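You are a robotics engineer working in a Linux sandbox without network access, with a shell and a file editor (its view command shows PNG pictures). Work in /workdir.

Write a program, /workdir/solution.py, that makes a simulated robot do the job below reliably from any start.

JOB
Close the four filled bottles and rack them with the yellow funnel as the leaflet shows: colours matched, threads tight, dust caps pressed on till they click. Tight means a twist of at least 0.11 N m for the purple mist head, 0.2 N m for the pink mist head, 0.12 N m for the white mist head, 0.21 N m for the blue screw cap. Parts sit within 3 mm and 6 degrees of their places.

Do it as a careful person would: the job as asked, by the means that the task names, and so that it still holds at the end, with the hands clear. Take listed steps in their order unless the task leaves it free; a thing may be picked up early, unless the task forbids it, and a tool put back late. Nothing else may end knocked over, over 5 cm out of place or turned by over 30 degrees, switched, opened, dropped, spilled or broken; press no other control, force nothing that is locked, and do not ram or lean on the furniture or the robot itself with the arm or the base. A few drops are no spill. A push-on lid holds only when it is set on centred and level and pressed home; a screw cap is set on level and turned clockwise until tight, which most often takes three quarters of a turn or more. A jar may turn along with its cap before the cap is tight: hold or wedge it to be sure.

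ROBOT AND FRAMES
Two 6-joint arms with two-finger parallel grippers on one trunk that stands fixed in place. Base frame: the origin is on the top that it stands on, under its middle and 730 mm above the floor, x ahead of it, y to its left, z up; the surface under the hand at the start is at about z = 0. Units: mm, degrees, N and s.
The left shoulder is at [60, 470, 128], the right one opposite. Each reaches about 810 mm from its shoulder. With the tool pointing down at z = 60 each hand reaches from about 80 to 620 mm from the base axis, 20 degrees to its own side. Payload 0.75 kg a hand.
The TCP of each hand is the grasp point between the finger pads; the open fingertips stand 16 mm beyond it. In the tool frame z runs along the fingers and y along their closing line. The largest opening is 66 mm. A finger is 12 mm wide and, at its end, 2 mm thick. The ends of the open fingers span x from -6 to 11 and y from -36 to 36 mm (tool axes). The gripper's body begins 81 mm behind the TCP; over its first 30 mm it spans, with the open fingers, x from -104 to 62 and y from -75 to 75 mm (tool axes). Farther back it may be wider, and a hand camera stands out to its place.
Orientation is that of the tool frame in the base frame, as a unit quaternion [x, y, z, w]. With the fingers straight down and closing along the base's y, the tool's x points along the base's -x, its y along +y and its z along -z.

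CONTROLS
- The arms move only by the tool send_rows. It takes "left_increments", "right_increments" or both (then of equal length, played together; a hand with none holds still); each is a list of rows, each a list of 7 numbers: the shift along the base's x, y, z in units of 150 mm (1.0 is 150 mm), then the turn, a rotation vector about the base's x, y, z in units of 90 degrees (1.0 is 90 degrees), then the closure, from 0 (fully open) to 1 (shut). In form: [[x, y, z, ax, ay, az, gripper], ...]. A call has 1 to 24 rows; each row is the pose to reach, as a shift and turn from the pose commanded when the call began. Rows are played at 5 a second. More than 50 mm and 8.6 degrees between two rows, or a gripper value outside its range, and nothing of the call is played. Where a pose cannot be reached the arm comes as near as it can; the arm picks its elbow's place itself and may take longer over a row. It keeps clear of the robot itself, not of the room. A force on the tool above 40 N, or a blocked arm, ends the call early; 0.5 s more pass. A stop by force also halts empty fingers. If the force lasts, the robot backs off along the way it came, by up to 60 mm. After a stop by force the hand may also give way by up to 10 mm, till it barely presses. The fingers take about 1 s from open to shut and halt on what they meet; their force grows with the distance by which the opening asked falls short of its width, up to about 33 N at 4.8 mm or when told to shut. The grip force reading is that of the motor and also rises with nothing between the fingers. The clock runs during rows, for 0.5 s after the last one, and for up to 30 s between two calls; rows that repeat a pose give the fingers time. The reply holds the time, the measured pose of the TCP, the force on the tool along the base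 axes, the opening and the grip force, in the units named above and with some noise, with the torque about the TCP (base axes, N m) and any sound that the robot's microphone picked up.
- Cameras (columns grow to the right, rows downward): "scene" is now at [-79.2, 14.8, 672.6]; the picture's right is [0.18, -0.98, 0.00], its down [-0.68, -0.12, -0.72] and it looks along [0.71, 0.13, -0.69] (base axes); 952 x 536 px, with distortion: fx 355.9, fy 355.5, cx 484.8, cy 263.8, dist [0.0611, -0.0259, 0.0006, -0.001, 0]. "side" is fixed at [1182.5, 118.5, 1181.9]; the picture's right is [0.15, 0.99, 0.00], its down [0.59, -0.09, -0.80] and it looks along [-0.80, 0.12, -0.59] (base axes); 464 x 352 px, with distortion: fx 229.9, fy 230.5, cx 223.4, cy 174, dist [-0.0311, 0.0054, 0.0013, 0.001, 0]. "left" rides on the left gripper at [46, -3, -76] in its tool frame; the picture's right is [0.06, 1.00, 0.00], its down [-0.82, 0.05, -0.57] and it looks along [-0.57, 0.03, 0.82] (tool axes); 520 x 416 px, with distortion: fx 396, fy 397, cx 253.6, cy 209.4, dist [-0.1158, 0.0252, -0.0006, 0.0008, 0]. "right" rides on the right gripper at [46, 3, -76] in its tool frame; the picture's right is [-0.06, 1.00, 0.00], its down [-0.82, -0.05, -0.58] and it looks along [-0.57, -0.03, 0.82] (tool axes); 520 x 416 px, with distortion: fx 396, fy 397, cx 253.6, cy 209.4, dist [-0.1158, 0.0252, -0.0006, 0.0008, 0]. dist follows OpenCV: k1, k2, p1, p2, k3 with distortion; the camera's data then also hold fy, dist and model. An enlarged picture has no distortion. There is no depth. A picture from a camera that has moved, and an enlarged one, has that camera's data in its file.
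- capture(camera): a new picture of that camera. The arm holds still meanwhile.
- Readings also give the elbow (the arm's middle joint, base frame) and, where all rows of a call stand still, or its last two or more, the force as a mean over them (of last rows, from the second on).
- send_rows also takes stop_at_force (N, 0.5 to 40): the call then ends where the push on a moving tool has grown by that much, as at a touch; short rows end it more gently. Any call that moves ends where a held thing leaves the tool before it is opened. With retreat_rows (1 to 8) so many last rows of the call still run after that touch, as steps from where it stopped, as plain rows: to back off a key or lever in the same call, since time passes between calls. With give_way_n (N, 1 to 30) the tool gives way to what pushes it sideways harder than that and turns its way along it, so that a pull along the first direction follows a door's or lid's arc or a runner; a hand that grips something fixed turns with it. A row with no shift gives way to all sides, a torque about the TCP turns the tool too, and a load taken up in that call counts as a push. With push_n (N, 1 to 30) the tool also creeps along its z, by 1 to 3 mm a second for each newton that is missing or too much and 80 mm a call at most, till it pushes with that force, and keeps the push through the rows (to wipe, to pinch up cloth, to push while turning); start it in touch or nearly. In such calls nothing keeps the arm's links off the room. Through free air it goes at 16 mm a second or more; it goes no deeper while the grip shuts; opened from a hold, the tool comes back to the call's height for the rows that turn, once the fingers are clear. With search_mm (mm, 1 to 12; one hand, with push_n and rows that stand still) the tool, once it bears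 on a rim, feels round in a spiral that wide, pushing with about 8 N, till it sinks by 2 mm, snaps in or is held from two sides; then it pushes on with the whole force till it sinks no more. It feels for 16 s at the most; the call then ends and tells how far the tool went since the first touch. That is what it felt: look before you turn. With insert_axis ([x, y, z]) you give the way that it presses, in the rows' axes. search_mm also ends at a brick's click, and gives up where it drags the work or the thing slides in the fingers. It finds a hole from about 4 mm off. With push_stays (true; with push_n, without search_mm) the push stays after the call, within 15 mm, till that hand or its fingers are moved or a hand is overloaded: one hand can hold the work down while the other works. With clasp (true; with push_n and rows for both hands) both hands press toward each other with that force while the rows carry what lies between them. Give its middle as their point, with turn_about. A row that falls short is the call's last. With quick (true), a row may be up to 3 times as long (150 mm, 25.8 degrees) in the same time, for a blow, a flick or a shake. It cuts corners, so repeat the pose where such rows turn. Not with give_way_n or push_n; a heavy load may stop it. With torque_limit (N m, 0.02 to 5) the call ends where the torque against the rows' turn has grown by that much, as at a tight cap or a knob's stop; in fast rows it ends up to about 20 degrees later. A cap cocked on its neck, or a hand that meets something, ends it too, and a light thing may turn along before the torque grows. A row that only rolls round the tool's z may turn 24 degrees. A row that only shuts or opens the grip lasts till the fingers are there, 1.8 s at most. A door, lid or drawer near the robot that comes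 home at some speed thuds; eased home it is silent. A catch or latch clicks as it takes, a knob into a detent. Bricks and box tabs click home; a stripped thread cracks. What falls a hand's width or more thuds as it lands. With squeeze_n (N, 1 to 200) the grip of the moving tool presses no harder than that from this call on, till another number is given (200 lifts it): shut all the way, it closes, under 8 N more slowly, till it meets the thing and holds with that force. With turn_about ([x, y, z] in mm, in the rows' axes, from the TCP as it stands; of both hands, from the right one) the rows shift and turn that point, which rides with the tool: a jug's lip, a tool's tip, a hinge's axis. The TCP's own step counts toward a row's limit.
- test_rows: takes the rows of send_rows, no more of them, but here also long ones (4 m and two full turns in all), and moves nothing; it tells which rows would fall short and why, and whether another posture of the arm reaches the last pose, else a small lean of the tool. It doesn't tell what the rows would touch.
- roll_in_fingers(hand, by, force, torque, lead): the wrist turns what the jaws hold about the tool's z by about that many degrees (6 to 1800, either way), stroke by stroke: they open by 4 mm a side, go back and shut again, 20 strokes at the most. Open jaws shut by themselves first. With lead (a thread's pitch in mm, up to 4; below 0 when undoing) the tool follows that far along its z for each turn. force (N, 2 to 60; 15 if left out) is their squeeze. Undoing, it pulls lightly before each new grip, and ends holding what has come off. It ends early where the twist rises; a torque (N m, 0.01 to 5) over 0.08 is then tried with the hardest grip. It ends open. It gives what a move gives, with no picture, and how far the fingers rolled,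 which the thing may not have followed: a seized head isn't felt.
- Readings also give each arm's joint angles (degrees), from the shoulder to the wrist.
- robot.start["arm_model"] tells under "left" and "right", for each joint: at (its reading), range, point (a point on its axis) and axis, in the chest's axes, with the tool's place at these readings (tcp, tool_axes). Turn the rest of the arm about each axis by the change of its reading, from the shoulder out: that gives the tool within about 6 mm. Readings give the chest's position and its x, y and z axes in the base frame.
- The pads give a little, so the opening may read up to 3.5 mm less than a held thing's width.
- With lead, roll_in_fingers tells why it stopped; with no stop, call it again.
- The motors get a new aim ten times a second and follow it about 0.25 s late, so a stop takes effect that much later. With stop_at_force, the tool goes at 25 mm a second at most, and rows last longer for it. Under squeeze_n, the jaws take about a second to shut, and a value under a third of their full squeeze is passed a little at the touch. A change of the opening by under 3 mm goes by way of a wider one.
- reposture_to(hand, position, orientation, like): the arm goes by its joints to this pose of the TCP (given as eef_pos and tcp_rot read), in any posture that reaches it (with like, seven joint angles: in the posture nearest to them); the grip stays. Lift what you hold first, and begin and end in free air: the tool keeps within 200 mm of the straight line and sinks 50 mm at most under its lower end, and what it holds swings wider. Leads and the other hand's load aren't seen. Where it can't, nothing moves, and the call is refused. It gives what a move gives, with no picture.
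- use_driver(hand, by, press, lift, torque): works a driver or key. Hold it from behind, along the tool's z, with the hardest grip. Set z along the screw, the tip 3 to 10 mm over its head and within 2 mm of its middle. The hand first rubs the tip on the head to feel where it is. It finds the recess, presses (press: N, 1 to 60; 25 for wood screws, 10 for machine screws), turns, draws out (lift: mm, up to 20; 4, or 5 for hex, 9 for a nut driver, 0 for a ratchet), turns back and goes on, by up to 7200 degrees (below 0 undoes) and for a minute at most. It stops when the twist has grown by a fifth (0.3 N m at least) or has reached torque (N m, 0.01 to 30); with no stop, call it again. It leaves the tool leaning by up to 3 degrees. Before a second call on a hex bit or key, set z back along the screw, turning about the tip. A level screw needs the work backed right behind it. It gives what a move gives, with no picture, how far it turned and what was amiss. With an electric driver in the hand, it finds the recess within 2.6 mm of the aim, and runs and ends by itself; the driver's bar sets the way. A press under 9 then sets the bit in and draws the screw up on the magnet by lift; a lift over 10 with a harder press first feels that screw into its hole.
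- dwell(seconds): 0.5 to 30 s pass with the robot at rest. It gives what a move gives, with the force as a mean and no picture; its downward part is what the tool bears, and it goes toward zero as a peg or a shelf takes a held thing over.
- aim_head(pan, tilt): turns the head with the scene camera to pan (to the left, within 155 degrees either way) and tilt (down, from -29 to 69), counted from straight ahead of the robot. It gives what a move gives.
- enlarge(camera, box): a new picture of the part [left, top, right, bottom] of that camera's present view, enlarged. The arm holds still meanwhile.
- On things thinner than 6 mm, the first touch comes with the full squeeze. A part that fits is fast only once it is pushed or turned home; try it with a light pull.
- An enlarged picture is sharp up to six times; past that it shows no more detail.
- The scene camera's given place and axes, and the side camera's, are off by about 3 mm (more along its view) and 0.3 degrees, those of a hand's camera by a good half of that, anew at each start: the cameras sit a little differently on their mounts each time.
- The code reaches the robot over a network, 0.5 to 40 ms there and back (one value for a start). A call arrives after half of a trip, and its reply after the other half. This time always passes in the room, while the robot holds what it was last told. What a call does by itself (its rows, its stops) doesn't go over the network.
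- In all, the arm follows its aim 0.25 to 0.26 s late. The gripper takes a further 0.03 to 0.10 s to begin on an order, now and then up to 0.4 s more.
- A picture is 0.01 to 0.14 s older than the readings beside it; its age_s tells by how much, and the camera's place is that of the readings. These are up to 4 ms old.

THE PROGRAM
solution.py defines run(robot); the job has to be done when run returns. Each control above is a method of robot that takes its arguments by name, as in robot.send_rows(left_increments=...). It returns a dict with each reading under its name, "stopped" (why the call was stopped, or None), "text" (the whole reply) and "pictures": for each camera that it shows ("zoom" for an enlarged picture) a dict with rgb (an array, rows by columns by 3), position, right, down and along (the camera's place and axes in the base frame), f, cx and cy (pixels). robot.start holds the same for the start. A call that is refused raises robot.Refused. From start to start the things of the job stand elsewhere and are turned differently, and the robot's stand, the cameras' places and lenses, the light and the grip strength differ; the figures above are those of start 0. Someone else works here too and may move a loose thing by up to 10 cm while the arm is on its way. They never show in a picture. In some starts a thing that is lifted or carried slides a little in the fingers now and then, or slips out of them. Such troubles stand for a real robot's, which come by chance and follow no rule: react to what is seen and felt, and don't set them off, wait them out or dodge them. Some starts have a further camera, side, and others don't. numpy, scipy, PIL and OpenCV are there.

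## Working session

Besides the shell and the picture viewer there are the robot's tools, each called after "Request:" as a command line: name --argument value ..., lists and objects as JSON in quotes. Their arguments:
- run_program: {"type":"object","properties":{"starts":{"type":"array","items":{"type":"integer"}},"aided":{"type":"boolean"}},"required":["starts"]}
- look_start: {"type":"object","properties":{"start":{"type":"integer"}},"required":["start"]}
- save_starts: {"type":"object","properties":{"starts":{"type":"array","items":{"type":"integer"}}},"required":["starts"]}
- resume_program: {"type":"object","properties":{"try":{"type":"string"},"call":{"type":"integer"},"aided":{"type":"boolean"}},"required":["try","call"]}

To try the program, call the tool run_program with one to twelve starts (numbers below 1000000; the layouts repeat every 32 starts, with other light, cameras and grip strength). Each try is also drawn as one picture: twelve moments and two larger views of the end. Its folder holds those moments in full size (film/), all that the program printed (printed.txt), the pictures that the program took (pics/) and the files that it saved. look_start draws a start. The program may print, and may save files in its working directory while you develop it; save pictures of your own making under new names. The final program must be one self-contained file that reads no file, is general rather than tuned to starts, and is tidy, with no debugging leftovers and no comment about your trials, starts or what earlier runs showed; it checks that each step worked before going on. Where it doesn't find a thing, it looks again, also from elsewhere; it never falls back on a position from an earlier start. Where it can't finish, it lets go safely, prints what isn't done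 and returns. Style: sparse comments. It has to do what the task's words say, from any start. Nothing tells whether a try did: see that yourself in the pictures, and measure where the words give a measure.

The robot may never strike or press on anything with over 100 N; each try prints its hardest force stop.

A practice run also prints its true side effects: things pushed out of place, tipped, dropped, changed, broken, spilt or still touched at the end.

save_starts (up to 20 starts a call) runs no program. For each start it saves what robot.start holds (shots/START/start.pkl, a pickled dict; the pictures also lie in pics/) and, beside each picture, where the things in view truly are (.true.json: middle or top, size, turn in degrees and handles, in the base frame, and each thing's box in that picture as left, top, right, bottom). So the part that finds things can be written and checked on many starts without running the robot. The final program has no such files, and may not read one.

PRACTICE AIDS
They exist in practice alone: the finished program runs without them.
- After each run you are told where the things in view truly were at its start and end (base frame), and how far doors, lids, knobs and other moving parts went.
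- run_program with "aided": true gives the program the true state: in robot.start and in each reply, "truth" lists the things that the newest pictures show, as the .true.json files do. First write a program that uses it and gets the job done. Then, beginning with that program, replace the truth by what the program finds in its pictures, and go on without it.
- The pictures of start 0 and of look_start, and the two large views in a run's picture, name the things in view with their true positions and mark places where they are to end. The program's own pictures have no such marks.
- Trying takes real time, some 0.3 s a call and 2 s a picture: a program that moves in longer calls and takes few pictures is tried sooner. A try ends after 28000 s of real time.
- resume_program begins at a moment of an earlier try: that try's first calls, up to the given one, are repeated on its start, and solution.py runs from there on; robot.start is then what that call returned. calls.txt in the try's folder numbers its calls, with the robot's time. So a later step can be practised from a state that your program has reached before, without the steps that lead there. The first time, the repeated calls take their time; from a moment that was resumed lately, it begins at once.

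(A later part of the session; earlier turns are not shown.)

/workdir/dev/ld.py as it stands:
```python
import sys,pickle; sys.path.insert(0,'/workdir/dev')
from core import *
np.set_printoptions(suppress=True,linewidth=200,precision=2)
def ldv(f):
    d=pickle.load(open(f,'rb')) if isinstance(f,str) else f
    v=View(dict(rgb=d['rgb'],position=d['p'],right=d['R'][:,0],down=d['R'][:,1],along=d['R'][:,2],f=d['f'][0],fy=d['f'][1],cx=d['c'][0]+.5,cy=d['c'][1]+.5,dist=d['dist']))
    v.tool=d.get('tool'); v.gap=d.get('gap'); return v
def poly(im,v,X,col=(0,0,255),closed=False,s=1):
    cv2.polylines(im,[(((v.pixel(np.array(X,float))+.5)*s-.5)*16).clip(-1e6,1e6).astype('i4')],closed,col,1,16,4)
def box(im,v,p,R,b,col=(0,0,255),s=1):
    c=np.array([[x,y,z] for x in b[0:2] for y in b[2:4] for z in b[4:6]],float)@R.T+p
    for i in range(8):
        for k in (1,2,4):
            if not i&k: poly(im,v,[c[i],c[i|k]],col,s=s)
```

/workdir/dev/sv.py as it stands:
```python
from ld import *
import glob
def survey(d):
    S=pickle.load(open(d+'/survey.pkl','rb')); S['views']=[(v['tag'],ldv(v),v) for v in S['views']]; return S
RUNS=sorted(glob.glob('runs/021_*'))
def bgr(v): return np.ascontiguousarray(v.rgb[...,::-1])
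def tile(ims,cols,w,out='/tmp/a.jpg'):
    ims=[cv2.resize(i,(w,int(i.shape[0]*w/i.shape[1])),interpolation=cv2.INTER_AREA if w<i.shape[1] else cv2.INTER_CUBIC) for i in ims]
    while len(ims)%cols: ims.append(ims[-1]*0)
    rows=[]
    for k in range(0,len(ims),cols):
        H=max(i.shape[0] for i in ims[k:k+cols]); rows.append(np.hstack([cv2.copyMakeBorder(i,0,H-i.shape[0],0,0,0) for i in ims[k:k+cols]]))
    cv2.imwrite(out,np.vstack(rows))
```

```bash
cd /workdir && cat dev/tt.py dev/vv.py dev/mv.py; grep -n -E "RECOVER|!!|EXC|FINISHED" runs/030_*/out.txt | cut -c1-230
```

```text
import pickle,sys,glob,numpy as np
from scipy.spatial.transform import Rotation
run=sorted(glob.glob('runs/%s_start%s'%tuple(sys.argv[1].split(':'))))[-1]
st,log,ex=pickle.load(open(run+'/log.pkl','rb'))
names=sys.argv[4].split(',')
for i in range(int(sys.argv[2]),min(int(sys.argv[3]),len(log))+1):
    n,kw,r=log[i-1]
    if n!='send_rows': print(i,n); continue
    h='left' if 'left_increments' in kw else 'right'
    rows=np.array(kw[h+'_increments'])
    t=[x for x in r.get('truth',[]) if any(k in x['name'] for k in names)]
    f=lambda v,n=0:' '.join('%.*f'%(n,x) for x in v)
    print(i,h[0],len(rows),'d',f(rows[-1][:6]*([150]*3+[90]*3)),'| p',f(r[h+'_eef_pos'],1),'q6 %.0f'%r[h+'_joint angles'][6],'F',f(r[h+'_wrist_force']),'Tz %.2f gap %.1f'%(r[h+'_torque'][2],r[h+'_finger_gap']),'|',' ; '.join('%s %s t%s y%s'%(x['name'][:3],f(x['centre']),x.get('tilt'),x.get('yaw',x.get('turn'))) for x in t),'STOP' if r['stopped'] else '')
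from ld import *
import glob,time,os
from sv import tile,bgr
def rd(run): return run if '/' in run else sorted(glob.glob('runs/%s_start%s'%tuple(run.split(':'))))[-1]
_st={}
def load(run,i,cls=Job,B=None):
    run=rd(run); d=pickle.load(open(run+'/v/%03d.pkl'%i,'rb'))
    if run not in _st: _st[run]=pickle.load(open(run+'/log.pkl','rb'))[0]
    class Fake: start=_st[run]
    B=B or cls(Fake())
    for f,p in zip((B.rack,B.board,B.leaflet),d['poses']): f.place(p)
    for n,(p,a,m) in d['parts'].items(): P=B.parts[n]; P.p,P.axis,P.merit=p,a,m
    B.done={B.parts[n] for n in d['done']}
    for a,x in zip(B.arms,d['arms']):
        a.q,a.gap,a.errors,a.mount_p,a.mount_R,a.grip=(x[k] for k in('q','gap','errors','mount_p','mount_R','grip')); a.hold=x['hold'] and Hold(*x['hold'][:len(Hold._fields)]); a.held=x['held'] and B.parts[x['held']]
    d['rgb']=cv2.imdecode(d['png'],1); v=ldv(d); v.blocked=np.unpackbits(d['blocked'])[:v.blocked.size].reshape(v.blocked.shape).astype('f4')
    B.casts=dict(d['casts']); B.balance(v,d['camera']); v.d=d; v.tag=d['tag']; v.arm=[a for a in B.arms if a.name==d['camera']][0] if d['camera']!='scene' else None
    return B,v
def truth(v,n):
    t=v.d['truth'].get(n); return t and (vec(*t['centre'])+v.d['off'],t['tilt'])
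def draw(im,v,part,u0=0,s=1,r=10):
    X,m,wt,pa=part.shape.contour(part.p,part.axis,v.p)
    for x,k,q in zip((v.pixel(X)-u0)*s,wt,pa):
        if k>.1 and np.abs(x).max()<5000: cv2.circle(im,(int(x[0]*16),int(x[1]*16)),r,[(255,255,0),(0,0,255),(0,255,0)][q],-1,16,4)
def show(B,v,names=(),label='',gain=1):
    im=np.clip(bgr(v)*float(gain),0,255).astype('u1')
    for P in B.placed():
        if P.name in names or names=='all': draw(im,v,P)
    cv2.putText(im,label,(3,14),0,.5,(0,255,255),1); return im
def crop(v,part,w=240,on=True,half=None,label=''):
    c=part.at(part.shape.height/2 if part.shape is not HEAD else 88); u=v.pixel(c); h=(half or max(part.shape.radius*1.7,part.shape.height*.6*(part.shape is not HEAD),24))*v.scale(c); s=w/2/h
    im=cv2.warpAffine(bgr(v),np.array([[s,0,w/2-u[0]*s],[0,s,w/2-u[1]*s]]),(w,w),flags=cv2.INTER_CUBIC)
    if on: draw(im,v,part,u-h,s,12)
    cv2.putText(im,label,(3,12),0,.42,(0,255,255),1); return im
if __name__=='__main__':
    ims=[]
    for a in sys.argv[2:]:
        r,s,ids=a.split(':')
        for i in ids.split(','):
            B,v=load(r+':'+s,int(i)); n=v.tag.split(' ',1)[-1]; ims.append(show(B,v,[n],'%s:%s %s'%(s,i,v.tag)))
    c=int(sys.argv[1]); tile(ims,c,min(520,1500//c))
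import pickle,glob,numpy as np
for run in sorted(glob.glob('runs/02[2-9]_*')+glob.glob('runs/03*_*')):
    try: st,log,ex=pickle.load(open(run+'/log.pkl','rb'))
    except Exception: continue
    last={};tips={}
    for i,(n,kw,r) in enumerate(log):
        hands=[np.array(r[h+'_eef_pos']) for h in('left','right') if h+'_eef_pos' in r]
        gaps=[r[h+'_finger_gap'] for h in('left','right') if h+'_eef_pos' in r]
        for t in r.get('truth',[]):
            c=np.array(t['centre']); k=t['name']
            if k in last and hands:
                c0,t0,h0,j=last[k]
                if np.linalg.norm(c-c0)>12 and min(np.linalg.norm(c0-h) for h in h0)>85 and 'button' not in k and 'tube' not in k: print(run[5:],i+1,'(%d)'%j,k,c0,'->',c,'d%.0f'%np.linalg.norm((c-c0)[:2]),'tilt',t0,t.get('tilt'),'hand before %.0f after %.0f'%(min(np.linalg.norm(c0-h) for h in h0),min(np.linalg.norm(c0-h) for h in hands)))
            if hands: last[k]=c,t.get('tilt'),hands,i+1
runs/030_start165/out.txt:18:60|133 RECOVER the pink dust cap is not where it should be
runs/030_start165/out.txt:91:265|438   !! stops so far: 1, the hardest at 43 N / stopped in row 6 (right hand): the force on the tool passed its limit a
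runs/030_start165/out.txt:204:518|803   !! heard: snap / stops so far: 1, the hardest at 43 N
runs/030_start165/out.txt:220:549|844   !! heard: snap / stops so far: 1, the hardest at 43 N
runs/030_start165/out.txt:236:580|884   !! heard: snap / stops so far: 1, the hardest at 43 N
runs/030_start165/out.txt:242:591|899 FINISHED w3075
runs/030_start182/out.txt:14:61|115 RECOVER the fingers did not get round the pink-banded bottle
runs/030_start182/out.txt:17:71|132 RECOVER the fingers did not get round the white-banded bottle
runs/030_start182/out.txt:157:425|627   !! heard: snap
runs/030_start182/out.txt:172:457|669   !! heard: snap
runs/030_start182/out.txt:187:488|709   !! heard: snap
runs/030_start182/out.txt:193:499|724 FINISHED w2107
runs/030_start231/out.txt:189:527|802   !! heard: snap
runs/030_start231/out.txt:206:563|853   !! heard: snap
runs/030_start231/out.txt:221:593|894   !! heard: snap
runs/030_start231/out.txt:227:604|910 FINISHED w2614
runs/030_start232/out.txt:65:220|342 RECOVER the left hand cannot move straight there
runs/030_start232/out.txt:66:220|342 EXC Trouble('the left hand cannot move straight there') recover:2076 recover:2071 free_hands:2062 withdraw:2247 withdraw:1823 glide:870 straight:865
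runs/030_start233/out.txt:156:402|628   !! heard: snap
runs/030_start233/out.txt:172:430|669   !! heard: snap
runs/030_start233/out.txt:187:461|713   !! heard: snap
runs/030_start233/out.txt:193:471|726 FINISHED w2120
runs/030_start234/out.txt:18:57|141 RECOVER the white dust cap is not where it should be
runs/030_start234/out.txt:183:463|743   !! heard: snap
runs/030_start234/out.txt:201:498|786   !! heard: snap
runs/030_start234/out.txt:216:531|831   !! heard: snap
runs/030_start234/out.txt:222:542|846 FINISHED w2556
runs/030_start236/out.txt:34:113|214 RECOVER the fingers did not get round the pink-banded bottle
runs/030_start236/out.txt:178:461|720   !! heard: snap
runs/030_start236/out.txt:193:491|760   !! heard: snap
runs/030_start236/out.txt:200:507|780 RECOVER the fingers did not get round the white dust cap
runs/030_start236/out.txt:211:532|814   !! heard: snap
runs/030_start236/out.txt:217:542|829 FINISHED w2345
runs/030_start247/out.txt:41:139|234 RECOVER the yellow funnel is not where it should be
runs/030_start247/out.txt:153:395|612 RECOVER no clear way for the right hand
runs/030_start247/out.txt:166:429|662   !! heard: snap
runs/030_start247/out.txt:181:456|697   !! heard: snap
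runs/030_start247/out.txt:196:484|733   !! heard: snap
runs/030_start247/out.txt:202:494|746 FINISHED w2099
runs/030_start251/out.txt:150:385|604 RECOVER the fingers did not get round the purple dust cap
runs/030_start251/out.txt:162:414|645   !! heard: snap
runs/030_start251/out.txt:177:442|684   !! heard: snap
runs/030_start251/out.txt:192:470|720   !! heard: snap
runs/030_start251/out.txt:198:481|735 FINISHED w3039
runs/030_start255/out.txt:175:431|682   !! heard: snap
runs/030_start255/out.txt:190:458|720   !! heard: snap
runs/030_start255/out.txt:205:485|757   !! heard: snap
runs/030_start255/out.txt:211:496|772 FINISHED w2358
```

```bash
cd /workdir && ./py dev/tt.py 030:232 200 222 "refill"; echo; sed -n 8,22p runs/030_start182/out.txt | cut -c1-170; ./py dev/tt.py 030:182 52 74 "pink-b,white-b"
```

```text
200 l 6 d -0 0 -15 1 0 -0 | p 215.7 -20.0 110.2 q6 1 F -2 8 -3 Tz 0.04 gap 52.1 | ref 215 -18 96 t5 y9.0 
201 l 4 d -1 1 19 1 0 -0 | p 213.3 -18.2 124.2 q6 1 F -2 7 -4 Tz -0.01 gap 52.1 | ref 213 -16 110 t6 y8.0 
202 capture
203 l 3 d 0 0 -5 -1 -1 0 | p 213.8 -18.3 115.6 q6 2 F 5 -11 2 Tz 0.00 gap 52.1 | ref 213 -16 101 t6 y8.0 
204 l 3 d -1 1 3 -0 0 -0 | p 213.5 -17.1 118.2 q6 2 F 5 -13 2 Tz -0.05 gap 52.1 | ref 213 -15 104 t5 y8.0 
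205 l 3 d -1 2 -3 0 0 0 | p 212.6 -16.1 118.2 q6 2 F 1 0 -2 Tz 0.02 gap 52.1 | ref 212 -13 104 t6 y8.0 
206 l 3 d 0 0 0 0 0 -0 | p 212.2 -15.7 118.6 q6 2 F -1 6 -5 Tz -0.01 gap 52.1 | ref 212 -13 104 t6 y8.0 
207 l 3 d 0 0 -1 -0 -0 0 | p 212.5 -16.3 118.5 q6 2 F 3 -12 1 Tz 0.01 gap 52.1 | ref 212 -14 104 t6 y8.0 
208 l 3 d 0 -1 -0 -0 -0 0 | p 212.6 -16.3 118.1 q6 2 F 1 -2 -2 Tz -0.02 gap 52.1 | ref 212 -14 104 t6 y8.0 
209 l 6 d 1 -2 -13 -0 -0 0 | p 215.0 -19.7 110.0 q6 2 F 2 -7 0 Tz -0.05 gap 52.1 | ref 215 -17 96 t4 y8.0 
210 l 4 d 1 1 20 1 0 -0 | p 213.2 -16.9 127.6 q6 2 F -0 2 -2 Tz -0.02 gap 51.6 | ref 213 -14 113 t6 y8.0 
211 capture
212 l 4 d 3 -5 -8 -0 -0 0 | p 218.2 -21.6 117.7 q6 2 F 0 1 -3 Tz 0.02 gap 51.6 | ref 218 -19 104 t5 y8.0 
213 l 3 d -2 -0 1 0 0 -0 | p 216.0 -22.5 120.6 q6 2 F 1 -5 0 Tz -0.01 gap 51.6 | ref 216 -20 107 t5 y8.0 
214 l 3 d 0 1 0 0 -0 0 | p 216.0 -21.1 119.6 q6 2 F -3 8 -5 Tz -0.02 gap 51.6 | ref 216 -19 105 t5 y8.0 
215 l 3 d 0 -0 -0 -0 -0 -0 | p 216.7 -22.2 119.1 q6 2 F 4 -10 2 Tz -0.04 gap 51.6 | ref 216 -20 105 t5 y8.0 
216 l 3 d -0 1 -0 0 0 0 | p 216.0 -20.8 116.0 q6 2 F 4 -12 1 Tz -0.02 gap 51.6 | ref 216 -18 102 t6 y8.0 
217 l 3 d -0 0 -0 0 -0 -0 | p 215.7 -20.2 116.3 q6 2 F 2 -5 -1 Tz -0.04 gap 51.6 | ref 215 -18 102 t6 y8.0 
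218 l 4 d 1 -2 -10 -1 -0 0 | p 216.0 -22.4 108.0 q6 2 F -2 2 -3 Tz 0.01 gap 51.6 | ref 216 -20 94 t5 y8.0 
219 l 7 d -0 0 -17 0 0 0 | p 215.9 -20.7 93.4 q6 2 F 0 1 -1 Tz -0.04 gap 51.6 | ref 216 -18 79 t4 y8.0 
220 l 1 d 0 0 0 0 0 0 | p 215.6 -21.0 93.6 q6 2 F 1 -4 1 Tz -0.08 gap 65.7 | ref 213 -15 78 t0 y7.0 

47|94   lower from [0.1 -0.1 27.0] to [-0.3 0.4 14.0] F [-2 -4 -2]
48|96   lower from [-0.3 0.4 14.0] to [0.0 0.6 0.1] F [-1 -1 1]
52|99   fit v18 0.28*0.65 moved [-0.2 0.4 0.0] e[1 0 -0] t0/0
52|99 DONE purple-banded bottle [-1 -0 0] t0 y52
52|99 PICK pink-banded bottle [499 71 0] [0.0 0.0 1.0] right tilt -40 low 32.0 skew 0 cost 35 w309
56|107   fit v20 0.83*0.90 moved [-0.4 0.2 0.2] e[-2 1 1] t0/0
61|115 RECOVER the fingers did not get round the pink-banded bottle
62|117 PICK white-banded bottle [158 151 0] [0.0 0.0 1.0] right tilt -20 low 32.0 skew 0 cost 29 w351
66|124   fit v22 0.77*0.89 moved [-0.6 -0.1 0.1] e[-1 -1 0] t0/0
71|132 RECOVER the fingers did not get round the white-banded bottle
72|134 PICK refill bottle [335 -94 9] [0.0 0.0 1.0] right tilt 0 low 66.0 skew 0 cost 12 w392
76|142   fit v24 0.08*0.52 moved [-0.4 -0.3 0.0] e[-1 -1 1] t0/0
82|152   shut gap 53.2 F[-2 -3 0]
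84|154   grip v25 0.26*0.63 gap 53.2 dmid [-0.1 0.4 -0.3] daxis 0.8 e[-0 -0 -0] t1/1
88|158   grip v27 0.21*0.72 gap 53.2 dmid [0.1 0.2 -0.7] daxis 0.5 e[-1 -0 1] t0/1
52 capture
53 r 4 d 98 45 59 13 -11 -2 | p 309.2 -47.3 187.6 q6 2 F -4 -8 -3 Tz -0.04 gap 46.5 | pin 503 71 46 t0 y44.0 ; whi 162 152 47 t0 y-132.0 
54 r 8 d 169 79 -75 21 -10 4 | p 479.3 32.1 95.4 q6 -22 F -2 -2 -1 Tz 0.04 gap 46.5 | pin 503 71 46 t0 y44.0 ; whi 162 152 47 t0 y-132.0 
55 enlarge
56 capture
57 r 3 d 0 1 3 -0 -0 -0 | p 480.0 33.7 97.6 q6 -21 F -1 -1 -1 Tz -0.02 gap 46.5 | pin 503 71 46 t0 y44.0 ; whi 162 152 47 t0 y-132.0 
58 r 10 d 21 36 -45 0 -0 0 | p 501.5 69.8 49.3 q6 -20 F 3 5 0 Tz 0.00 gap 46.5 | pin 503 71 46 t0 y44.0 ; whi 162 152 47 t0 y-132.0 
59 r 3 d -0 0 -1 0 0 -0 | p 501.7 69.7 49.3 q6 -20 F 2 0 -1 Tz -0.05 gap 46.5 | pin 503 71 46 t0 y44.0 ; whi 162 152 47 t0 y-132.0 
60 r 3 d -0 0 -1 -0 0 0 | p 501.4 70.0 46.9 q6 -20 F -5 -5 -2 Tz 0.01 gap 46.5 | pin 503 71 46 t0 y44.0 ; whi 162 152 47 t0 y-132.0 
61 r 3 d -0 1 5 0 0 -0 | p 502.2 70.8 52.5 q6 -20 F 9 10 0 Tz 0.03 gap 46.5 | pin 503 71 46 t0 y44.0 ; whi 162 152 47 t0 y-132.0 
62 r 7 d -22 -38 47 0 0 -0 | p 479.7 35.2 101.4 q6 -22 F -6 -5 -2 Tz -0.06 gap 46.5 | pin 503 71 46 t0 y44.0 ; whi 162 152 47 t0 y-132.0 
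63 r 9 d -317 84 52 -13 9 4 | p 166.0 117.6 143.2 q6 16 F 0 -1 -5 Tz 0.03 gap 52.5 | pin 503 71 46 t0 y44.0 ; whi 162 152 47 t0 y-132.0 
64 r 4 d -9 12 -45 -5 1 5 | p 156.4 128.9 115.4 q6 11 F 0 3 1 Tz -0.01 gap 52.5 | pin 503 71 46 t0 y44.0 ; whi 162 152 47 t0 y-132.0 
65 enlarge
66 capture
67 r 3 d -1 0 -2 0 -0 0 | p 154.6 129.8 112.7 q6 11 F -0 -6 -2 Tz 0.05 gap 52.5 | pin 503 71 46 t0 y44.0 ; whi 162 152 47 t0 y-132.0 
68 r 10 d 9 22 -60 -0 0 -0 | p 160.6 151.0 48.3 q6 11 F -1 -7 -2 Tz 0.01 gap 52.5 | pin 503 71 46 t0 y44.0 ; whi 162 152 47 t0 y-132.0 
69 r 3 d 2 -0 1 0 -0 0 | p 164.8 151.1 48.8 q6 11 F 0 -0 -1 Tz 0.01 gap 52.5 | pin 503 71 46 t0 y44.0 ; whi 162 152 47 t0 y-132.0 
70 r 3 d -1 0 -0 -0 -0 0 | p 163.5 151.6 48.9 q6 11 F 1 12 0 Tz 0.00 gap 52.5 | pin 503 71 46 t0 y44.0 ; whi 162 152 47 t0 y-132.0 
71 r 3 d 1 -1 1 -0 -0 -0 | p 163.5 149.2 45.6 q6 11 F 2 14 1 Tz -0.03 gap 52.5 | pin 503 71 46 t0 y44.0 ; whi 162 152 47 t0 y-132.0 
72 r 7 d -9 -23 63 -0 0 -0 | p 155.8 128.3 114.6 q6 11 F -0 1 0 Tz -0.04 gap 52.5 | pin 503 71 46 t0 y44.0 ; whi 162 152 47 t0 y-132.0 
73 r 10 d 102 -136 86 -5 22 -67 | p 259.0 -5.4 195.0 q6 63 F 1 4 -1 Tz 0.00 gap 65.6 | pin 503 71 46 t0 y44.0 ; whi 162 152 47 t0 y-132.0 
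74 r 10 d 82 -85 -34 -4 3 -50 | p 340.7 -91.6 172.9 q6 101 F 1 1 -1 Tz 0.01 gap 65.6 | pin 503 71 46 t0 y44.0 ; whi 162 152 47 t0 y-132.0 
```

```bash
cd /workdir && sed -n 82,100p runs/030_start165/out.txt | cut -c1-250; ./py dev/tt.py 030:165 255 272 "funnel,purple m,pink m,white m"
```

```text
246|408   grip v70 0.59*0.60 ALT(0.07) gap 43.3 dmid [-1.6 -0.3 -15.8] daxis 9.9 e[-0 2 -2] t9/13
248|411   grip v71 0.59*0.55 gap 43.5 dmid [-0.1 -0.1 0.0] daxis 0.2 e[-1 2 -2] t10/14
251|417   lower from [0.3 0.1 24.7] to [0.4 1.8 18.9] F [-2 1 7]
253|419   grip v72 0.55*0.72 ALT(0.78) gap 43.4 dmid [3.9 0.3 -6.2] daxis 8.9 e[-0 -3 3] t9/7
255|424   lower from [0.8 0.1 25.4] to [0.6 4.6 20.2] F [-3 -1 10]
257|425   grip v73 0.41*0.67 ALT(0.53) gap 42.5 dmid [-2.3 0.1 -2.4] daxis 2.4 e[0 -2 1] t3/2
260|431   lower from [0.0 -0.3 26.0] to [-0.4 3.7 20.0] F [-2 0 8]
262|432   grip v74 0.41*0.62 gap 41.8 dmid [-1.7 0.0 -1.1] daxis 0.2 e[-1 1 -0] t0/2
264|436   lower from [-0.2 0.2 24.8] to [0.4 0.1 15.3] F [1 0 -2]
265|438   !! stops so far: 1, the hardest at 43 N / stopped in row 6 (right hand): the force on the tool passed its limit a
265|438   lower from [0.4 0.1 15.3] to [0.1 0.4 5.6] F [-1 -2 7]
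266|438   grip v75 0.57*0.81 gap 41.4 dmid [-0.3 -0.2 -0.4] daxis 0.4 e[-0 0 0] t0/1
271|444   fit v77 0.66*0.61 moved [0.3 -0.5 0.1] e[0 -1 0] t0/0
271|444 DONE yellow funnel [-0 -0 0] t0 y-64
271|444 PICK purple mist head [406 -195 22] [0.0 0.0 1.0] right tilt 0 low 74.5 skew 0 cost 30 w1249
275|449   fit v79 0.72*0.89 moved [0.1 0.1 -0.1] e[0 0 0] t0/0
282|460   shut gap 19.2 F[-1 -1 -1]
284|463   grip v80 0.52*0.89 gap 19.2 dmid [-0.2 -0.1 0.2] daxis 0.1 e[1 0 -0] t0/0
288|467   grip v82 0.52*0.89 gap 19.2 dmid [-0.1 0.1 0.1] daxis 0.3 e[0 1 -0] t1/0
255 r 4 d -1 -0 -11 0 -0 -0 | p 213.1 -267.3 73.8 q6 -68 F -3 -1 10 Tz 0.05 gap 42.5 | yel 216 -273 62 t2 y-64.0 ; pur 405 -195 74 t0 y-90.0 ; pin 405 -250 74 t0 y-90.0 ; whi 405 -140 74 t0 y-90.0 
256 r 6 d -2 -0 22 0 0 0 | p 211.7 -270.8 89.8 q6 -66 F 1 1 -3 Tz -0.10 gap 42.5 | yel 215 -276 78 t2 y-64.0 ; pur 405 -195 74 t0 y-90.0 ; pin 405 -250 74 t0 y-90.0 ; whi 405 -140 74 t0 y-90.0 
257 capture
258 r 4 d -1 -1 -13 2 1 0 | p 210.5 -272.8 76.8 q6 -72 F 2 2 -0 Tz 0.02 gap 42.5 | yel 213 -278 65 t1 y-64.0 ; pur 405 -195 74 t0 y-90.0 ; pin 405 -250 74 t0 y-90.0 ; whi 405 -140 74 t0 y-90.0 
259 r 3 d 0 1 0 0 -0 -0 | p 210.8 -272.4 76.9 q6 -72 F 1 0 0 Tz 0.07 gap 42.5 | yel 213 -277 65 t1 y-64.0 ; pur 405 -195 74 t0 y-90.0 ; pin 405 -250 74 t0 y-90.0 ; whi 405 -140 74 t0 y-90.0 
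260 r 4 d -0 0 -12 -0 0 -0 | p 210.6 -268.4 70.9 q6 -72 F -2 0 8 Tz -0.01 gap 41.8 | yel 213 -275 62 t2 y-64.0 ; pur 405 -195 74 t0 y-90.0 ; pin 405 -250 74 t0 y-90.0 ; whi 405 -140 74 t0 y-90.0 
261 r 6 d 0 -1 22 0 0 0 | p 210.8 -273.4 87.1 q6 -71 F 2 0 0 Tz 0.10 gap 41.8 | yel 214 -280 78 t2 y-64.0 ; pur 405 -195 74 t0 y-90.0 ; pin 405 -250 74 t0 y-90.0 ; whi 405 -140 74 t0 y-90.0 
262 capture
263 r 4 d 0 -2 -12 -0 -0 0 | p 210.8 -275.3 74.1 q6 -73 F 1 2 -1 Tz 0.06 gap 41.8 | yel 213 -282 66 t2 y-63.0 ; pur 405 -195 74 t0 y-90.0 ; pin 405 -250 74 t0 y-90.0 ; whi 405 -140 74 t0 y-90.0 
264 r 4 d 0 -0 -10 0 0 -0 | p 211.6 -275.4 64.5 q6 -74 F 1 0 -2 Tz 0.01 gap 41.8 | yel 214 -281 56 t1 y-64.0 ; pur 405 -195 74 t0 y-90.0 ; pin 405 -250 74 t0 y-90.0 ; whi 405 -140 74 t0 y-90.0 
265 r 6 d -0 -0 -16 -0 -0 -0 | p 211.5 -275.2 54.8 q6 -75 F -1 -2 7 Tz -0.12 gap 41.4 | yel 214 -281 46 t1 y-64.0 ; pur 405 -195 74 t0 y-90.0 ; pin 405 -250 74 t0 y-90.0 ; whi 405 -140 74 t0 y-90.0 STOP
266 capture
267 r 3 d 3 2 3 0 -1 -0 | p 211.0 -275.5 55.4 q6 -75 F -2 -0 -4 Tz -0.05 gap 41.5 | yel 213 -281 47 t0 y-64.0 ; pur 405 -195 74 t0 y-90.0 ; pin 405 -250 74 t0 y-90.0 ; whi 405 -140 74 t0 y-90.0 
268 r 1 d 0 0 0 0 0 0 | p 210.9 -275.5 56.2 q6 -75 F 1 1 -2 Tz 0.08 gap 65.6 | yel 214 -280 40 t0 y-64.0 ; pur 405 -195 74 t0 y-90.0 ; pin 405 -250 74 t0 y-90.0 ; whi 405 -140 74 t0 y-90.0 
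269 r 6 d 6 -13 44 0 0 1 | p 220.1 -286.9 101.7 q6 -74 F 0 1 -3 Tz -0.05 gap 65.6 | yel 214 -280 40 t0 y-64.0 ; pur 405 -195 74 t0 y-90.0 ; pin 405 -250 74 t0 y-90.0 ; whi 405 -140 74 t0 y-90.0 
270 enlarge
271 capture
272 r 7 d 172 86 92 -19 -1 -40 | p 390.1 -202.0 193.6 q6 -17 F -8 -6 -3 Tz 0.00 gap 35.5 | yel 214 -280 40 t0 y-64.0 ; pur 405 -195 74 t0 y-90.0 ; pin 405 -250 74 t0 y-90.0 ; whi 405 -140 74 t0 y-90.0 
```

```bash
cd /workdir && sed -n 70,83p runs/030_start165/out.txt | cut -c1-250; ./py dev/tt.py 030:165 222 254 "funnel" | grep -v -E "capture|enlarge"
```

```text
213|364   lower from [-0.4 -1.5 14.7] to [-0.2 -0.6 -0.2] F [3 2 -0]
217|367   fit v63 0.12*0.60 moved [-0.3 0.8 0.1] e[-0 1 0] t0/0
217|367 DONE refill bottle [0 -0 0] t0 y-62
217|367 PICK yellow funnel [480 -184 -0] [0.0 0.0 1.0] right tilt 0 low 48.0 skew 0 cost 15 w1017
222|375   fit v65 0.77*0.68 moved [-1.4 -1.1 0.2] e[-1 -1 -0] t0/0
229|386   shut gap 49.1 F[5 4 1]
231|388   grip v66 0.71*0.58 gap 49.1 dmid [1.2 0.1 0.4] daxis 0.5 e[-0 -1 -1] t1/3
236|395   grip v68 0.70*0.63 gap 49.4 dmid [0.2 -0.3 -0.4] daxis 0.4 e[-0 -0 0] t0/3
239|400   lower from [-0.1 -0.6 26.2] to [1.4 1.7 18.0] F [-1 2 4]
241|402   grip v69 0.65*0.52 gap 47.1 dmid [-0.6 -0.3 -1.4] daxis 1.0 e[-3 1 -2] t1/6
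244|407   lower from [0.5 0.5 26.4] to [-2.7 1.5 16.6] F [-2 2 9]
245|408   lower from [-2.7 1.5 16.6] to [-2.2 3.3 2.9] F [-6 2 12]
246|408   grip v70 0.59*0.60 ALT(0.07) gap 43.3 dmid [-1.6 -0.3 -15.8] daxis 9.9 e[-0 2 -2] t9/13
248|411   grip v71 0.59*0.55 gap 43.5 dmid [-0.1 -0.1 0.0] daxis 0.2 e[-1 2 -2] t10/14
223 r 3 d 0 -1 -13 1 -1 -0 | p 477.1 -183.7 96.1 q6 -131 F 5 3 2 Tz 0.00 gap 65.9 | yel 479 -184 30 t0 y12.0 
224 r 3 d -0 -1 -3 -0 0 0 | p 476.9 -186.7 89.7 q6 -132 F -0 -1 -2 Tz -0.02 gap 65.9 | yel 479 -184 30 t0 y12.0 
225 r 3 d 1 -0 3 0 -0 -0 | p 478.4 -185.7 95.7 q6 -132 F -3 -2 -2 Tz -0.03 gap 65.9 | yel 479 -184 30 t0 y12.0 
226 r 7 d -1 1 -30 -1 1 -0 | p 475.2 -185.4 65.1 q6 -131 F -5 -3 -2 Tz -0.01 gap 65.9 | yel 479 -184 30 t0 y12.0 
227 r 3 d 2 1 0 0 -0 0 | p 478.0 -184.1 65.2 q6 -131 F 1 1 -1 Tz -0.02 gap 65.9 | yel 479 -184 30 t0 y12.0 
228 r 3 d -1 -1 -1 -0 0 0 | p 476.6 -185.2 64.3 q6 -131 F -1 -1 -1 Tz 0.00 gap 65.9 | yel 479 -184 30 t0 y12.0 
229 r 1 d 0 0 0 0 0 0 | p 477.0 -186.1 64.3 q6 -132 F 5 4 1 Tz 0.00 gap 49.1 | yel 479 -187 30 t3 y12.0 
230 r 8 d -0 -1 32 -0 0 0 | p 475.2 -187.5 95.1 q6 -132 F -1 -1 -3 Tz 0.01 gap 49.1 | yel 477 -188 61 t3 y12.0 
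232 r 5 d 21 -93 125 -4 -7 -17 | p 501.7 -275.1 208.2 q6 -123 F -0 0 -6 Tz 0.03 gap 49.4 | yel 507 -278 175 t7 y-5.0 
233 r 7 d -231 15 -29 7 3 -12 | p 269.7 -262.7 199.4 q6 -89 F 6 5 3 Tz 0.04 gap 49.3 | yel 276 -265 165 t6 y-18.0 
234 r 9 d -55 -11 -91 0 6 -40 | p 211.6 -276.1 111.2 q6 -44 F 4 2 1 Tz -0.03 gap 49.4 | yel 216 -280 76 t3 y-58.0 
237 r 4 d -1 1 -11 -0 -0 -0 | p 210.0 -276.8 101.2 q6 -44 F -1 -1 -1 Tz 0.00 gap 49.4 | yel 214 -281 66 t3 y-58.0 
238 r 3 d 0 1 -0 0 -0 -0 | p 210.7 -276.2 101.1 q6 -43 F -0 -2 0 Tz 0.01 gap 49.3 | yel 215 -280 66 t3 y-58.0 
239 r 4 d 0 1 -12 -0 0 -0 | p 212.3 -273.9 92.9 q6 -44 F -1 2 4 Tz 0.00 gap 47.1 | yel 218 -278 62 t7 y-62.0 
240 r 6 d -2 -2 18 -1 0 0 | p 209.8 -277.0 106.1 q6 -43 F -2 -2 -3 Tz -0.01 gap 47.1 | yel 216 -282 75 t6 y-62.0 
242 r 3 d 1 1 -7 -0 -1 -0 | p 211.5 -276.0 100.0 q6 -43 F 2 3 0 Tz 0.00 gap 47.1 | yel 217 -281 69 t7 y-61.0 
243 r 3 d -1 0 0 0 0 -0 | p 211.0 -275.6 99.8 q6 -43 F 1 2 1 Tz 0.04 gap 47.1 | yel 217 -281 69 t7 y-61.0 
244 r 4 d -1 0 -12 0 -0 -0 | p 208.0 -274.5 90.0 q6 -43 F -2 2 9 Tz 0.00 gap 46.5 | yel 215 -280 61 t10 y-63.0 
245 r 6 d 0 0 -15 -0 -0 -0 | p 208.6 -272.7 76.3 q6 -43 F -6 2 12 Tz 0.03 gap 43.3 | yel 215 -278 61 t13 y-65.0 
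247 r 7 d -1 -0 37 0 0 0 | p 208.8 -277.1 108.0 q6 -43 F -2 -3 -3 Tz -0.01 gap 43.5 | yel 216 -283 93 t14 y-65.0 
249 r 6 d 2 -1 -24 6 7 -0 | p 211.3 -277.0 82.8 q6 -57 F -1 -1 -1 Tz 0.01 gap 43.5 | yel 215 -282 67 t4 y-64.0 
250 r 3 d -0 -1 -0 -0 0 0 | p 211.1 -278.5 82.8 q6 -57 F -1 1 -3 Tz -0.03 gap 43.5 | yel 215 -283 67 t4 y-64.0 
251 r 4 d -0 -1 -10 0 -0 0 | p 211.3 -276.8 77.0 q6 -57 F -2 1 7 Tz 0.00 gap 43.4 | yel 215 -283 62 t6 y-64.0 
252 r 6 d 0 1 22 0 0 0 | p 210.5 -279.5 95.0 q6 -56 F -1 -3 -2 Tz -0.02 gap 43.4 | yel 215 -286 80 t7 y-64.0 
254 r 6 d 2 8 -16 9 0 0 | p 213.1 -271.8 78.9 q6 -68 F 0 1 0 Tz 0.07 gap 43.4 | yel 216 -275 63 t3 y-64.0 
```

```bash
cd /workdir && ./py dev/vv.py 3 030:232:52,54,55 030:165:67,69,70
```

```text
(no output)
```

View /tmp/a.jpg

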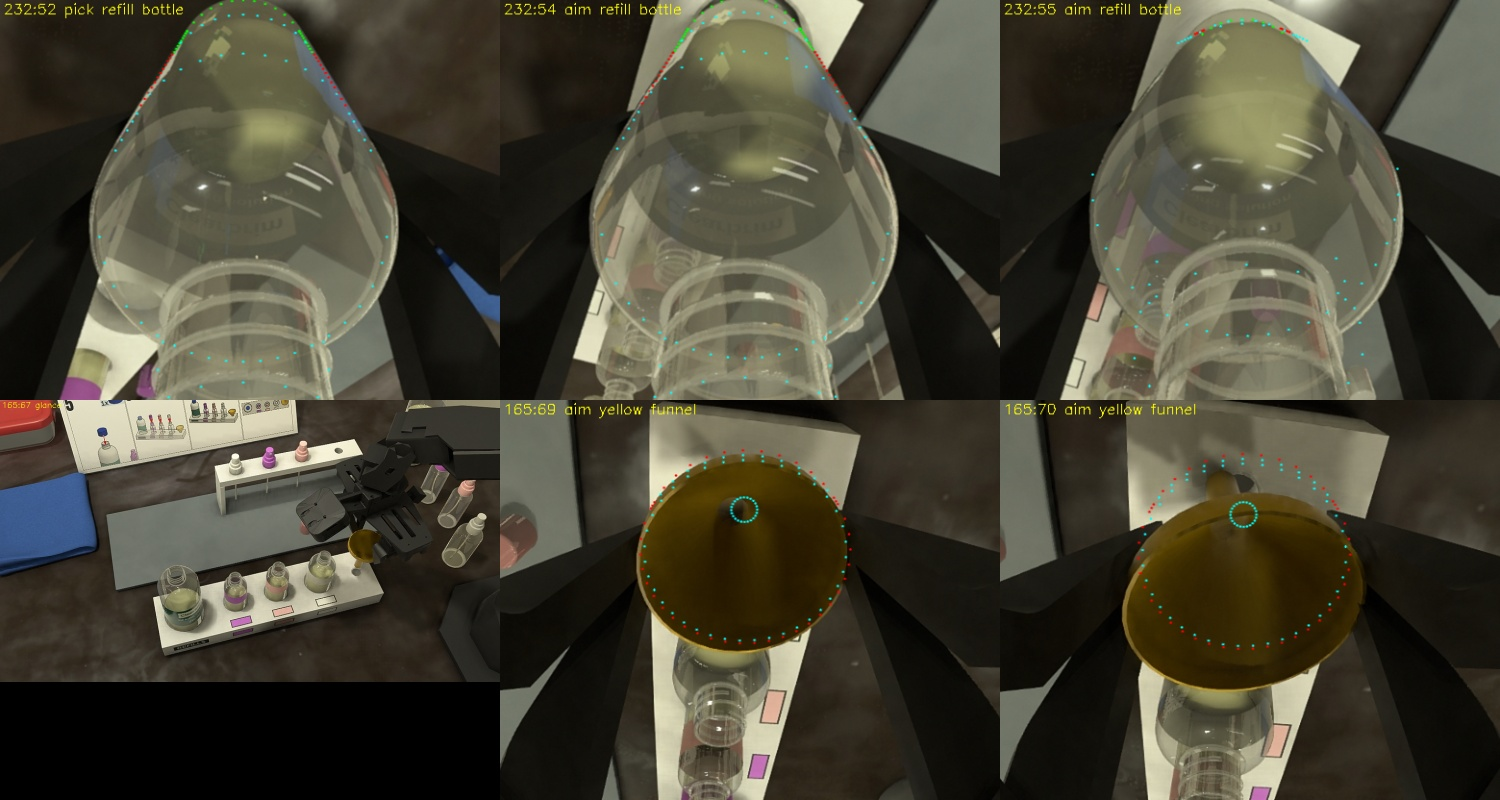

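```bash
cd /workdir && for f in runs/02[7-9]_*/out.txt runs/030_*/out.txt; do awk -v f=$f '/PICK/{n=$3" "$4} /ALT/{print substr(f,6,12), n, $3,$4,$5,$7,$9,$10,$11,$13,$14,$15,$16,$17}' $f; done | grep -E "bottle" | cut -c1-150
```

```text
027_start138 purple-banded bottle v32 0.85*0.73 ALT(0.75) 30.7 [-1.0 -0.2 -0.5] 0.8 e[-0 1 2] t1/1
028_start178 pink-banded bottle v23 0.82*0.79 ALT(0.51) 30.2 [5.4 0.1 15.4] 4.0 e[1 -1 -2] t4/2
028_start179 white-banded bottle v46 0.46*0.81 ALT(0.36) 36.9 [19.5 0.0 22.3] 1.2 e[-0 -1 -1] t1/0
028_start182 purple-banded bottle v14 0.74*0.81 ALT(0.98) 30.3 [-0.7 -0.3 8.7] 0.6 e[1 0 -2] t0/0
028_start186 refill bottle v38 0.63*0.68 ALT(0.73) 53.3 [-3.9 -0.3 0.7] 5.0 e[2 6 1] t5/0
030_start232 refill bottle v54 0.59*0.56 ALT(0.54) 52.1 [-1.0 -0.4 -0.5] 9.0 e[-0 2 0] t9/1
```

```bash
cd /workdir && sed -n 1,120p src/25_parts.py
```

```text
# ---------------------------------------------------------------- the parts and the room they take

def frame(axis):
    return swing(UP, axis + vec(1e-9, 0, 0))


PLAIN, OWN, LIQUID = range(3)


class Shape:
    """A solid of revolution, described by cylinders that enclose it (radius, from, to), its walls
    (from, to, both radii, paint) and its rims (height, radius, rounding, which end, paint).
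    A throat (height, radius) is an inner rim that shows through the open top."""

    def __init__(self, stack, walls=(), rims=(), opaque=False, tilts=(0,), middle=None, throat=None):
        self.stack, self.opaque, self.tilts = stack, opaque, tilts
        self.radius, _, self.height = np.max(stack, 0)
        self.middle = middle or self.height / 2
        around = about(2, np.arange(12) * np.pi / 6)[:, :, 0]
        self.skin = np.concatenate([around * r + UP * z for r, z0, z1 in stack
                                    for z in np.linspace(z0, z1, int((z1 - z0) / 18) + 2)])
        step = 1.5 + self.radius / 10
        marks, slopes, discs = [], [], []
        for z0, z1, r0, r1, paint in walls:
            count = int(np.hypot(z1 - z0, r1 - r0) / step) + 1
            slopes.append(unit(vec(z1 - z0, r0 - r1)))
            discs += list(np.linspace((r0, z0), (r1, z1), 3))
            marks += [(r0 + (r1 - r0) * k, z0 + (z1 - z0) * k, 0, side, *slopes[-1], 0, paint)
                      for side in (-1, 1) for k in (np.arange(count) + 0.5) / count]
        for z, r, rounding, end, paint in rims:
            slope = slopes[np.argmin([abs(wall[int(end > 0)] - z) for wall in walls])]
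            marks += [(r - rounding, z - end * rounding, rounding, a, *slope, end, paint)
                      for a in np.linspace(0, 2 * np.pi, int(6.3 * r / step), False)]
        outer = len(marks)
        if throat:
            marks += [(*throat[::-1], 0, a, 1, 0, 1, PLAIN) for a in np.linspace(0, 2 * np.pi, 24, False)]
        self.marks, self.discs, self.inner = vec(*marks), vec(*discs).T, np.arange(len(marks)) >= outer

    def contour(self, p, axis, eye, which=slice(None)):
        """Points of the edges seen from the eye, their outward directions, their weights and their paints."""
        r, z, rounding, angle, out, up, end, paint = self.marks[which].T
        height = np.sum((eye - p) * axis, -1)[..., None]
        toward = eye - p - axis * height + 1e-6
        far, rim = norm(toward)[..., None], end != 0
        grazing = (r - up * (height - z) / out) / far
        angle = np.where(rim, angle, angle * np.arccos(grazing.clip(-1, 1)))
        cos, sin = np.cos(angle), np.sin(angle)
        radial = np.stack([cos, sin, 0 * cos], -1)
        X = radial * r[:, None] + UP * z[:, None]
        sight = np.stack([far, 0 * far, height], -1) - X
        normal = radial * out[:, None] + UP * up[:, None]
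        along = np.where(rim[:, None], radial[..., [1, 0, 2]] * (-1, 1, 0), UP * out[:, None] - radial * up[:, None])
        across = np.cross(along, unit(sight))
        wall_seen, end_seen = np.sum(normal * sight, -1) > 0, end * sight[..., 2] > 0
        crease = rim & wall_seen & end_seen
        shown = np.where(rounding > 5, wall_seen != end_seen, wall_seen | end_seen & (self.opaque | (z > self.height - 1)))
        weight = norm(across) * np.where(rim, shown, np.abs(grazing) < 1)
        outward = normal * ~(crease & (not self.opaque))[..., None] + UP * end[:, None]
        across = unit(across) * np.sign(np.sum(across * outward, -1))[..., None]
        X = X + np.where(crease[..., None], unit(outward), across) * rounding[:, None]
        paint = np.broadcast_to(paint, weight.shape)
        if self.opaque:
            t = (self.discs[1] - z[:, None]) / (sight[..., 2:] + 1e-9)
            x, y = ((X + across * 0.8)[..., k, None] + sight[..., k, None] * t for k in (0, 1))
            covered = x * x + y * y < self.discs[0] ** 2
            behind = covered & (t > 0) & (np.abs(self.discs[1] - z[:, None]) > 2)
            weight = weight * np.where(self.inner[which], behind[..., -1], ~behind.any(-1))
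            paint = paint * ~(crease | covered.any(-1))
        axes = np.stack([unit(toward), np.cross(axis, unit(toward)), axis + 0 * toward], -2)
        return p[..., None, :] + X @ axes, across @ axes, weight, paint.astype(int)


def bottle(radius, band, shoulder, rounding, collar, neck, height, hem=OWN):
    wide = radius + 0.2
    walls = [(2, band[0], radius, radius, LIQUID), (*band, wide, wide, OWN),
             (band[1], shoulder, radius, radius, PLAIN), (collar + 2, height, neck, neck, PLAIN)]
    rims = [(0, radius, radius / 7, -1, LIQUID), (band[0], wide, 0, -1, hem), (band[1], wide, 0, 1, hem),
            (shoulder + rounding, radius, rounding, 1, PLAIN), (height, neck, 0, 1, PLAIN)]
    return Shape([(radius, 0, collar - 3), (neck + 1, collar - 3, height)], walls, rims, False, (0, 35, 90), height / 3)


def cap(radius, foot, height, stack=(), tilts=(0, 25, 90)):
    return Shape([*stack, (radius, foot, height)], [(foot, height, radius, radius, OWN)],
                 [(foot, radius, 0, -1, OWN), (height, radius, 0.7, 1, OWN)], True, tilts, (foot + height) / 2)


def mist_head(foot, stem, tilts):
    walls = [(foot + z0, foot + z1, r, r, OWN) for z0, z1, r in ((0, 13.9, 10.5), (14, 19.8, 8.4), (20, 32.7, 6))]
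    rims = [(foot, 10.5, 0, -1, OWN)] + [(z, r, 0.8, 1, OWN) for _, z, r, _, _ in walls]
    return Shape([(stem, 0, foot), (10.5, foot, foot + 14), (8.4, foot + 14, foot + 33)], walls, rims, True, tilts, foot + 14)


SLIM = bottle(16, (45.3, 62.7), 69, 8, 78.5, 8.8, 92)
STOUT = bottle(19.1, (45.8, 63.3), 70, 9, 80.5, 8.8, 94)
REFILL = bottle(26.8, (38, 84), 104, 21, 126, 10.8, 140, PLAIN)
FUNNEL = Shape([(5.9, 0, 26), (15, 26, 40), (26, 40, 60)],
               [(0, 24, 5.1, 5.9, OWN), (24, 55.3, 5.9, 25.6, OWN), (55.3, 60, 25.6, 25.6, OWN)],
               [(55.3, 25.6, 0, -1, OWN), (60, 25.6, 0, 1, OWN), (60, 24.6, 0, 1, PLAIN)],
               True, (0, 68, 180), 50, (24, 4.2))
HEAD = mist_head(72, 1.5, (85,))
DUST_CAP = cap(9.5, 0, 22)
SCREW_CAP = cap(12.8, 0, 15)
SPARE_SPRAYER = mist_head(81, 19, (0,))
SUPPLY_BOTTLE = cap(13, 143, 163, [(32, 0, 143)], (0,))
PLAIN_SHAPES = FUNNEL, HEAD, DUST_CAP, SCREW_CAP
COLOURS = "purple", "pink", "white"
WANTED = [("refill bottle", REFILL), ("purple-banded bottle", SLIM), ("pink-banded bottle", SLIM),
          ("white-banded bottle", STOUT), ("yellow funnel", FUNNEL), ("blue screw cap", SCREW_CAP),
          *[(colour + " mist head", HEAD) for colour in COLOURS], *[(colour + " dust cap", DUST_CAP) for colour in COLOURS]]
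TIGHT = {"purple mist head": 0.11, "pink mist head": 0.2, "white mist head": 0.12, "blue screw cap": 0.21}
BYSTANDERS = [("green-capped supply", SUPPLY_BOTTLE),
              *[(colour + " spare sprayer", SPARE_SPRAYER) for colour in COLOURS + ("green", "blue")]]


class Part:
    """A loose thing; p is the middle of its foot, and its axis points to its top."""

    def __init__(self, name, shape, p=None, axis=UP):
        self.name, self.shape, self.p, self.axis = name, shape, p, axis
        self.colour = name.split()[0].split("-")[0].replace("refill", "label")
```

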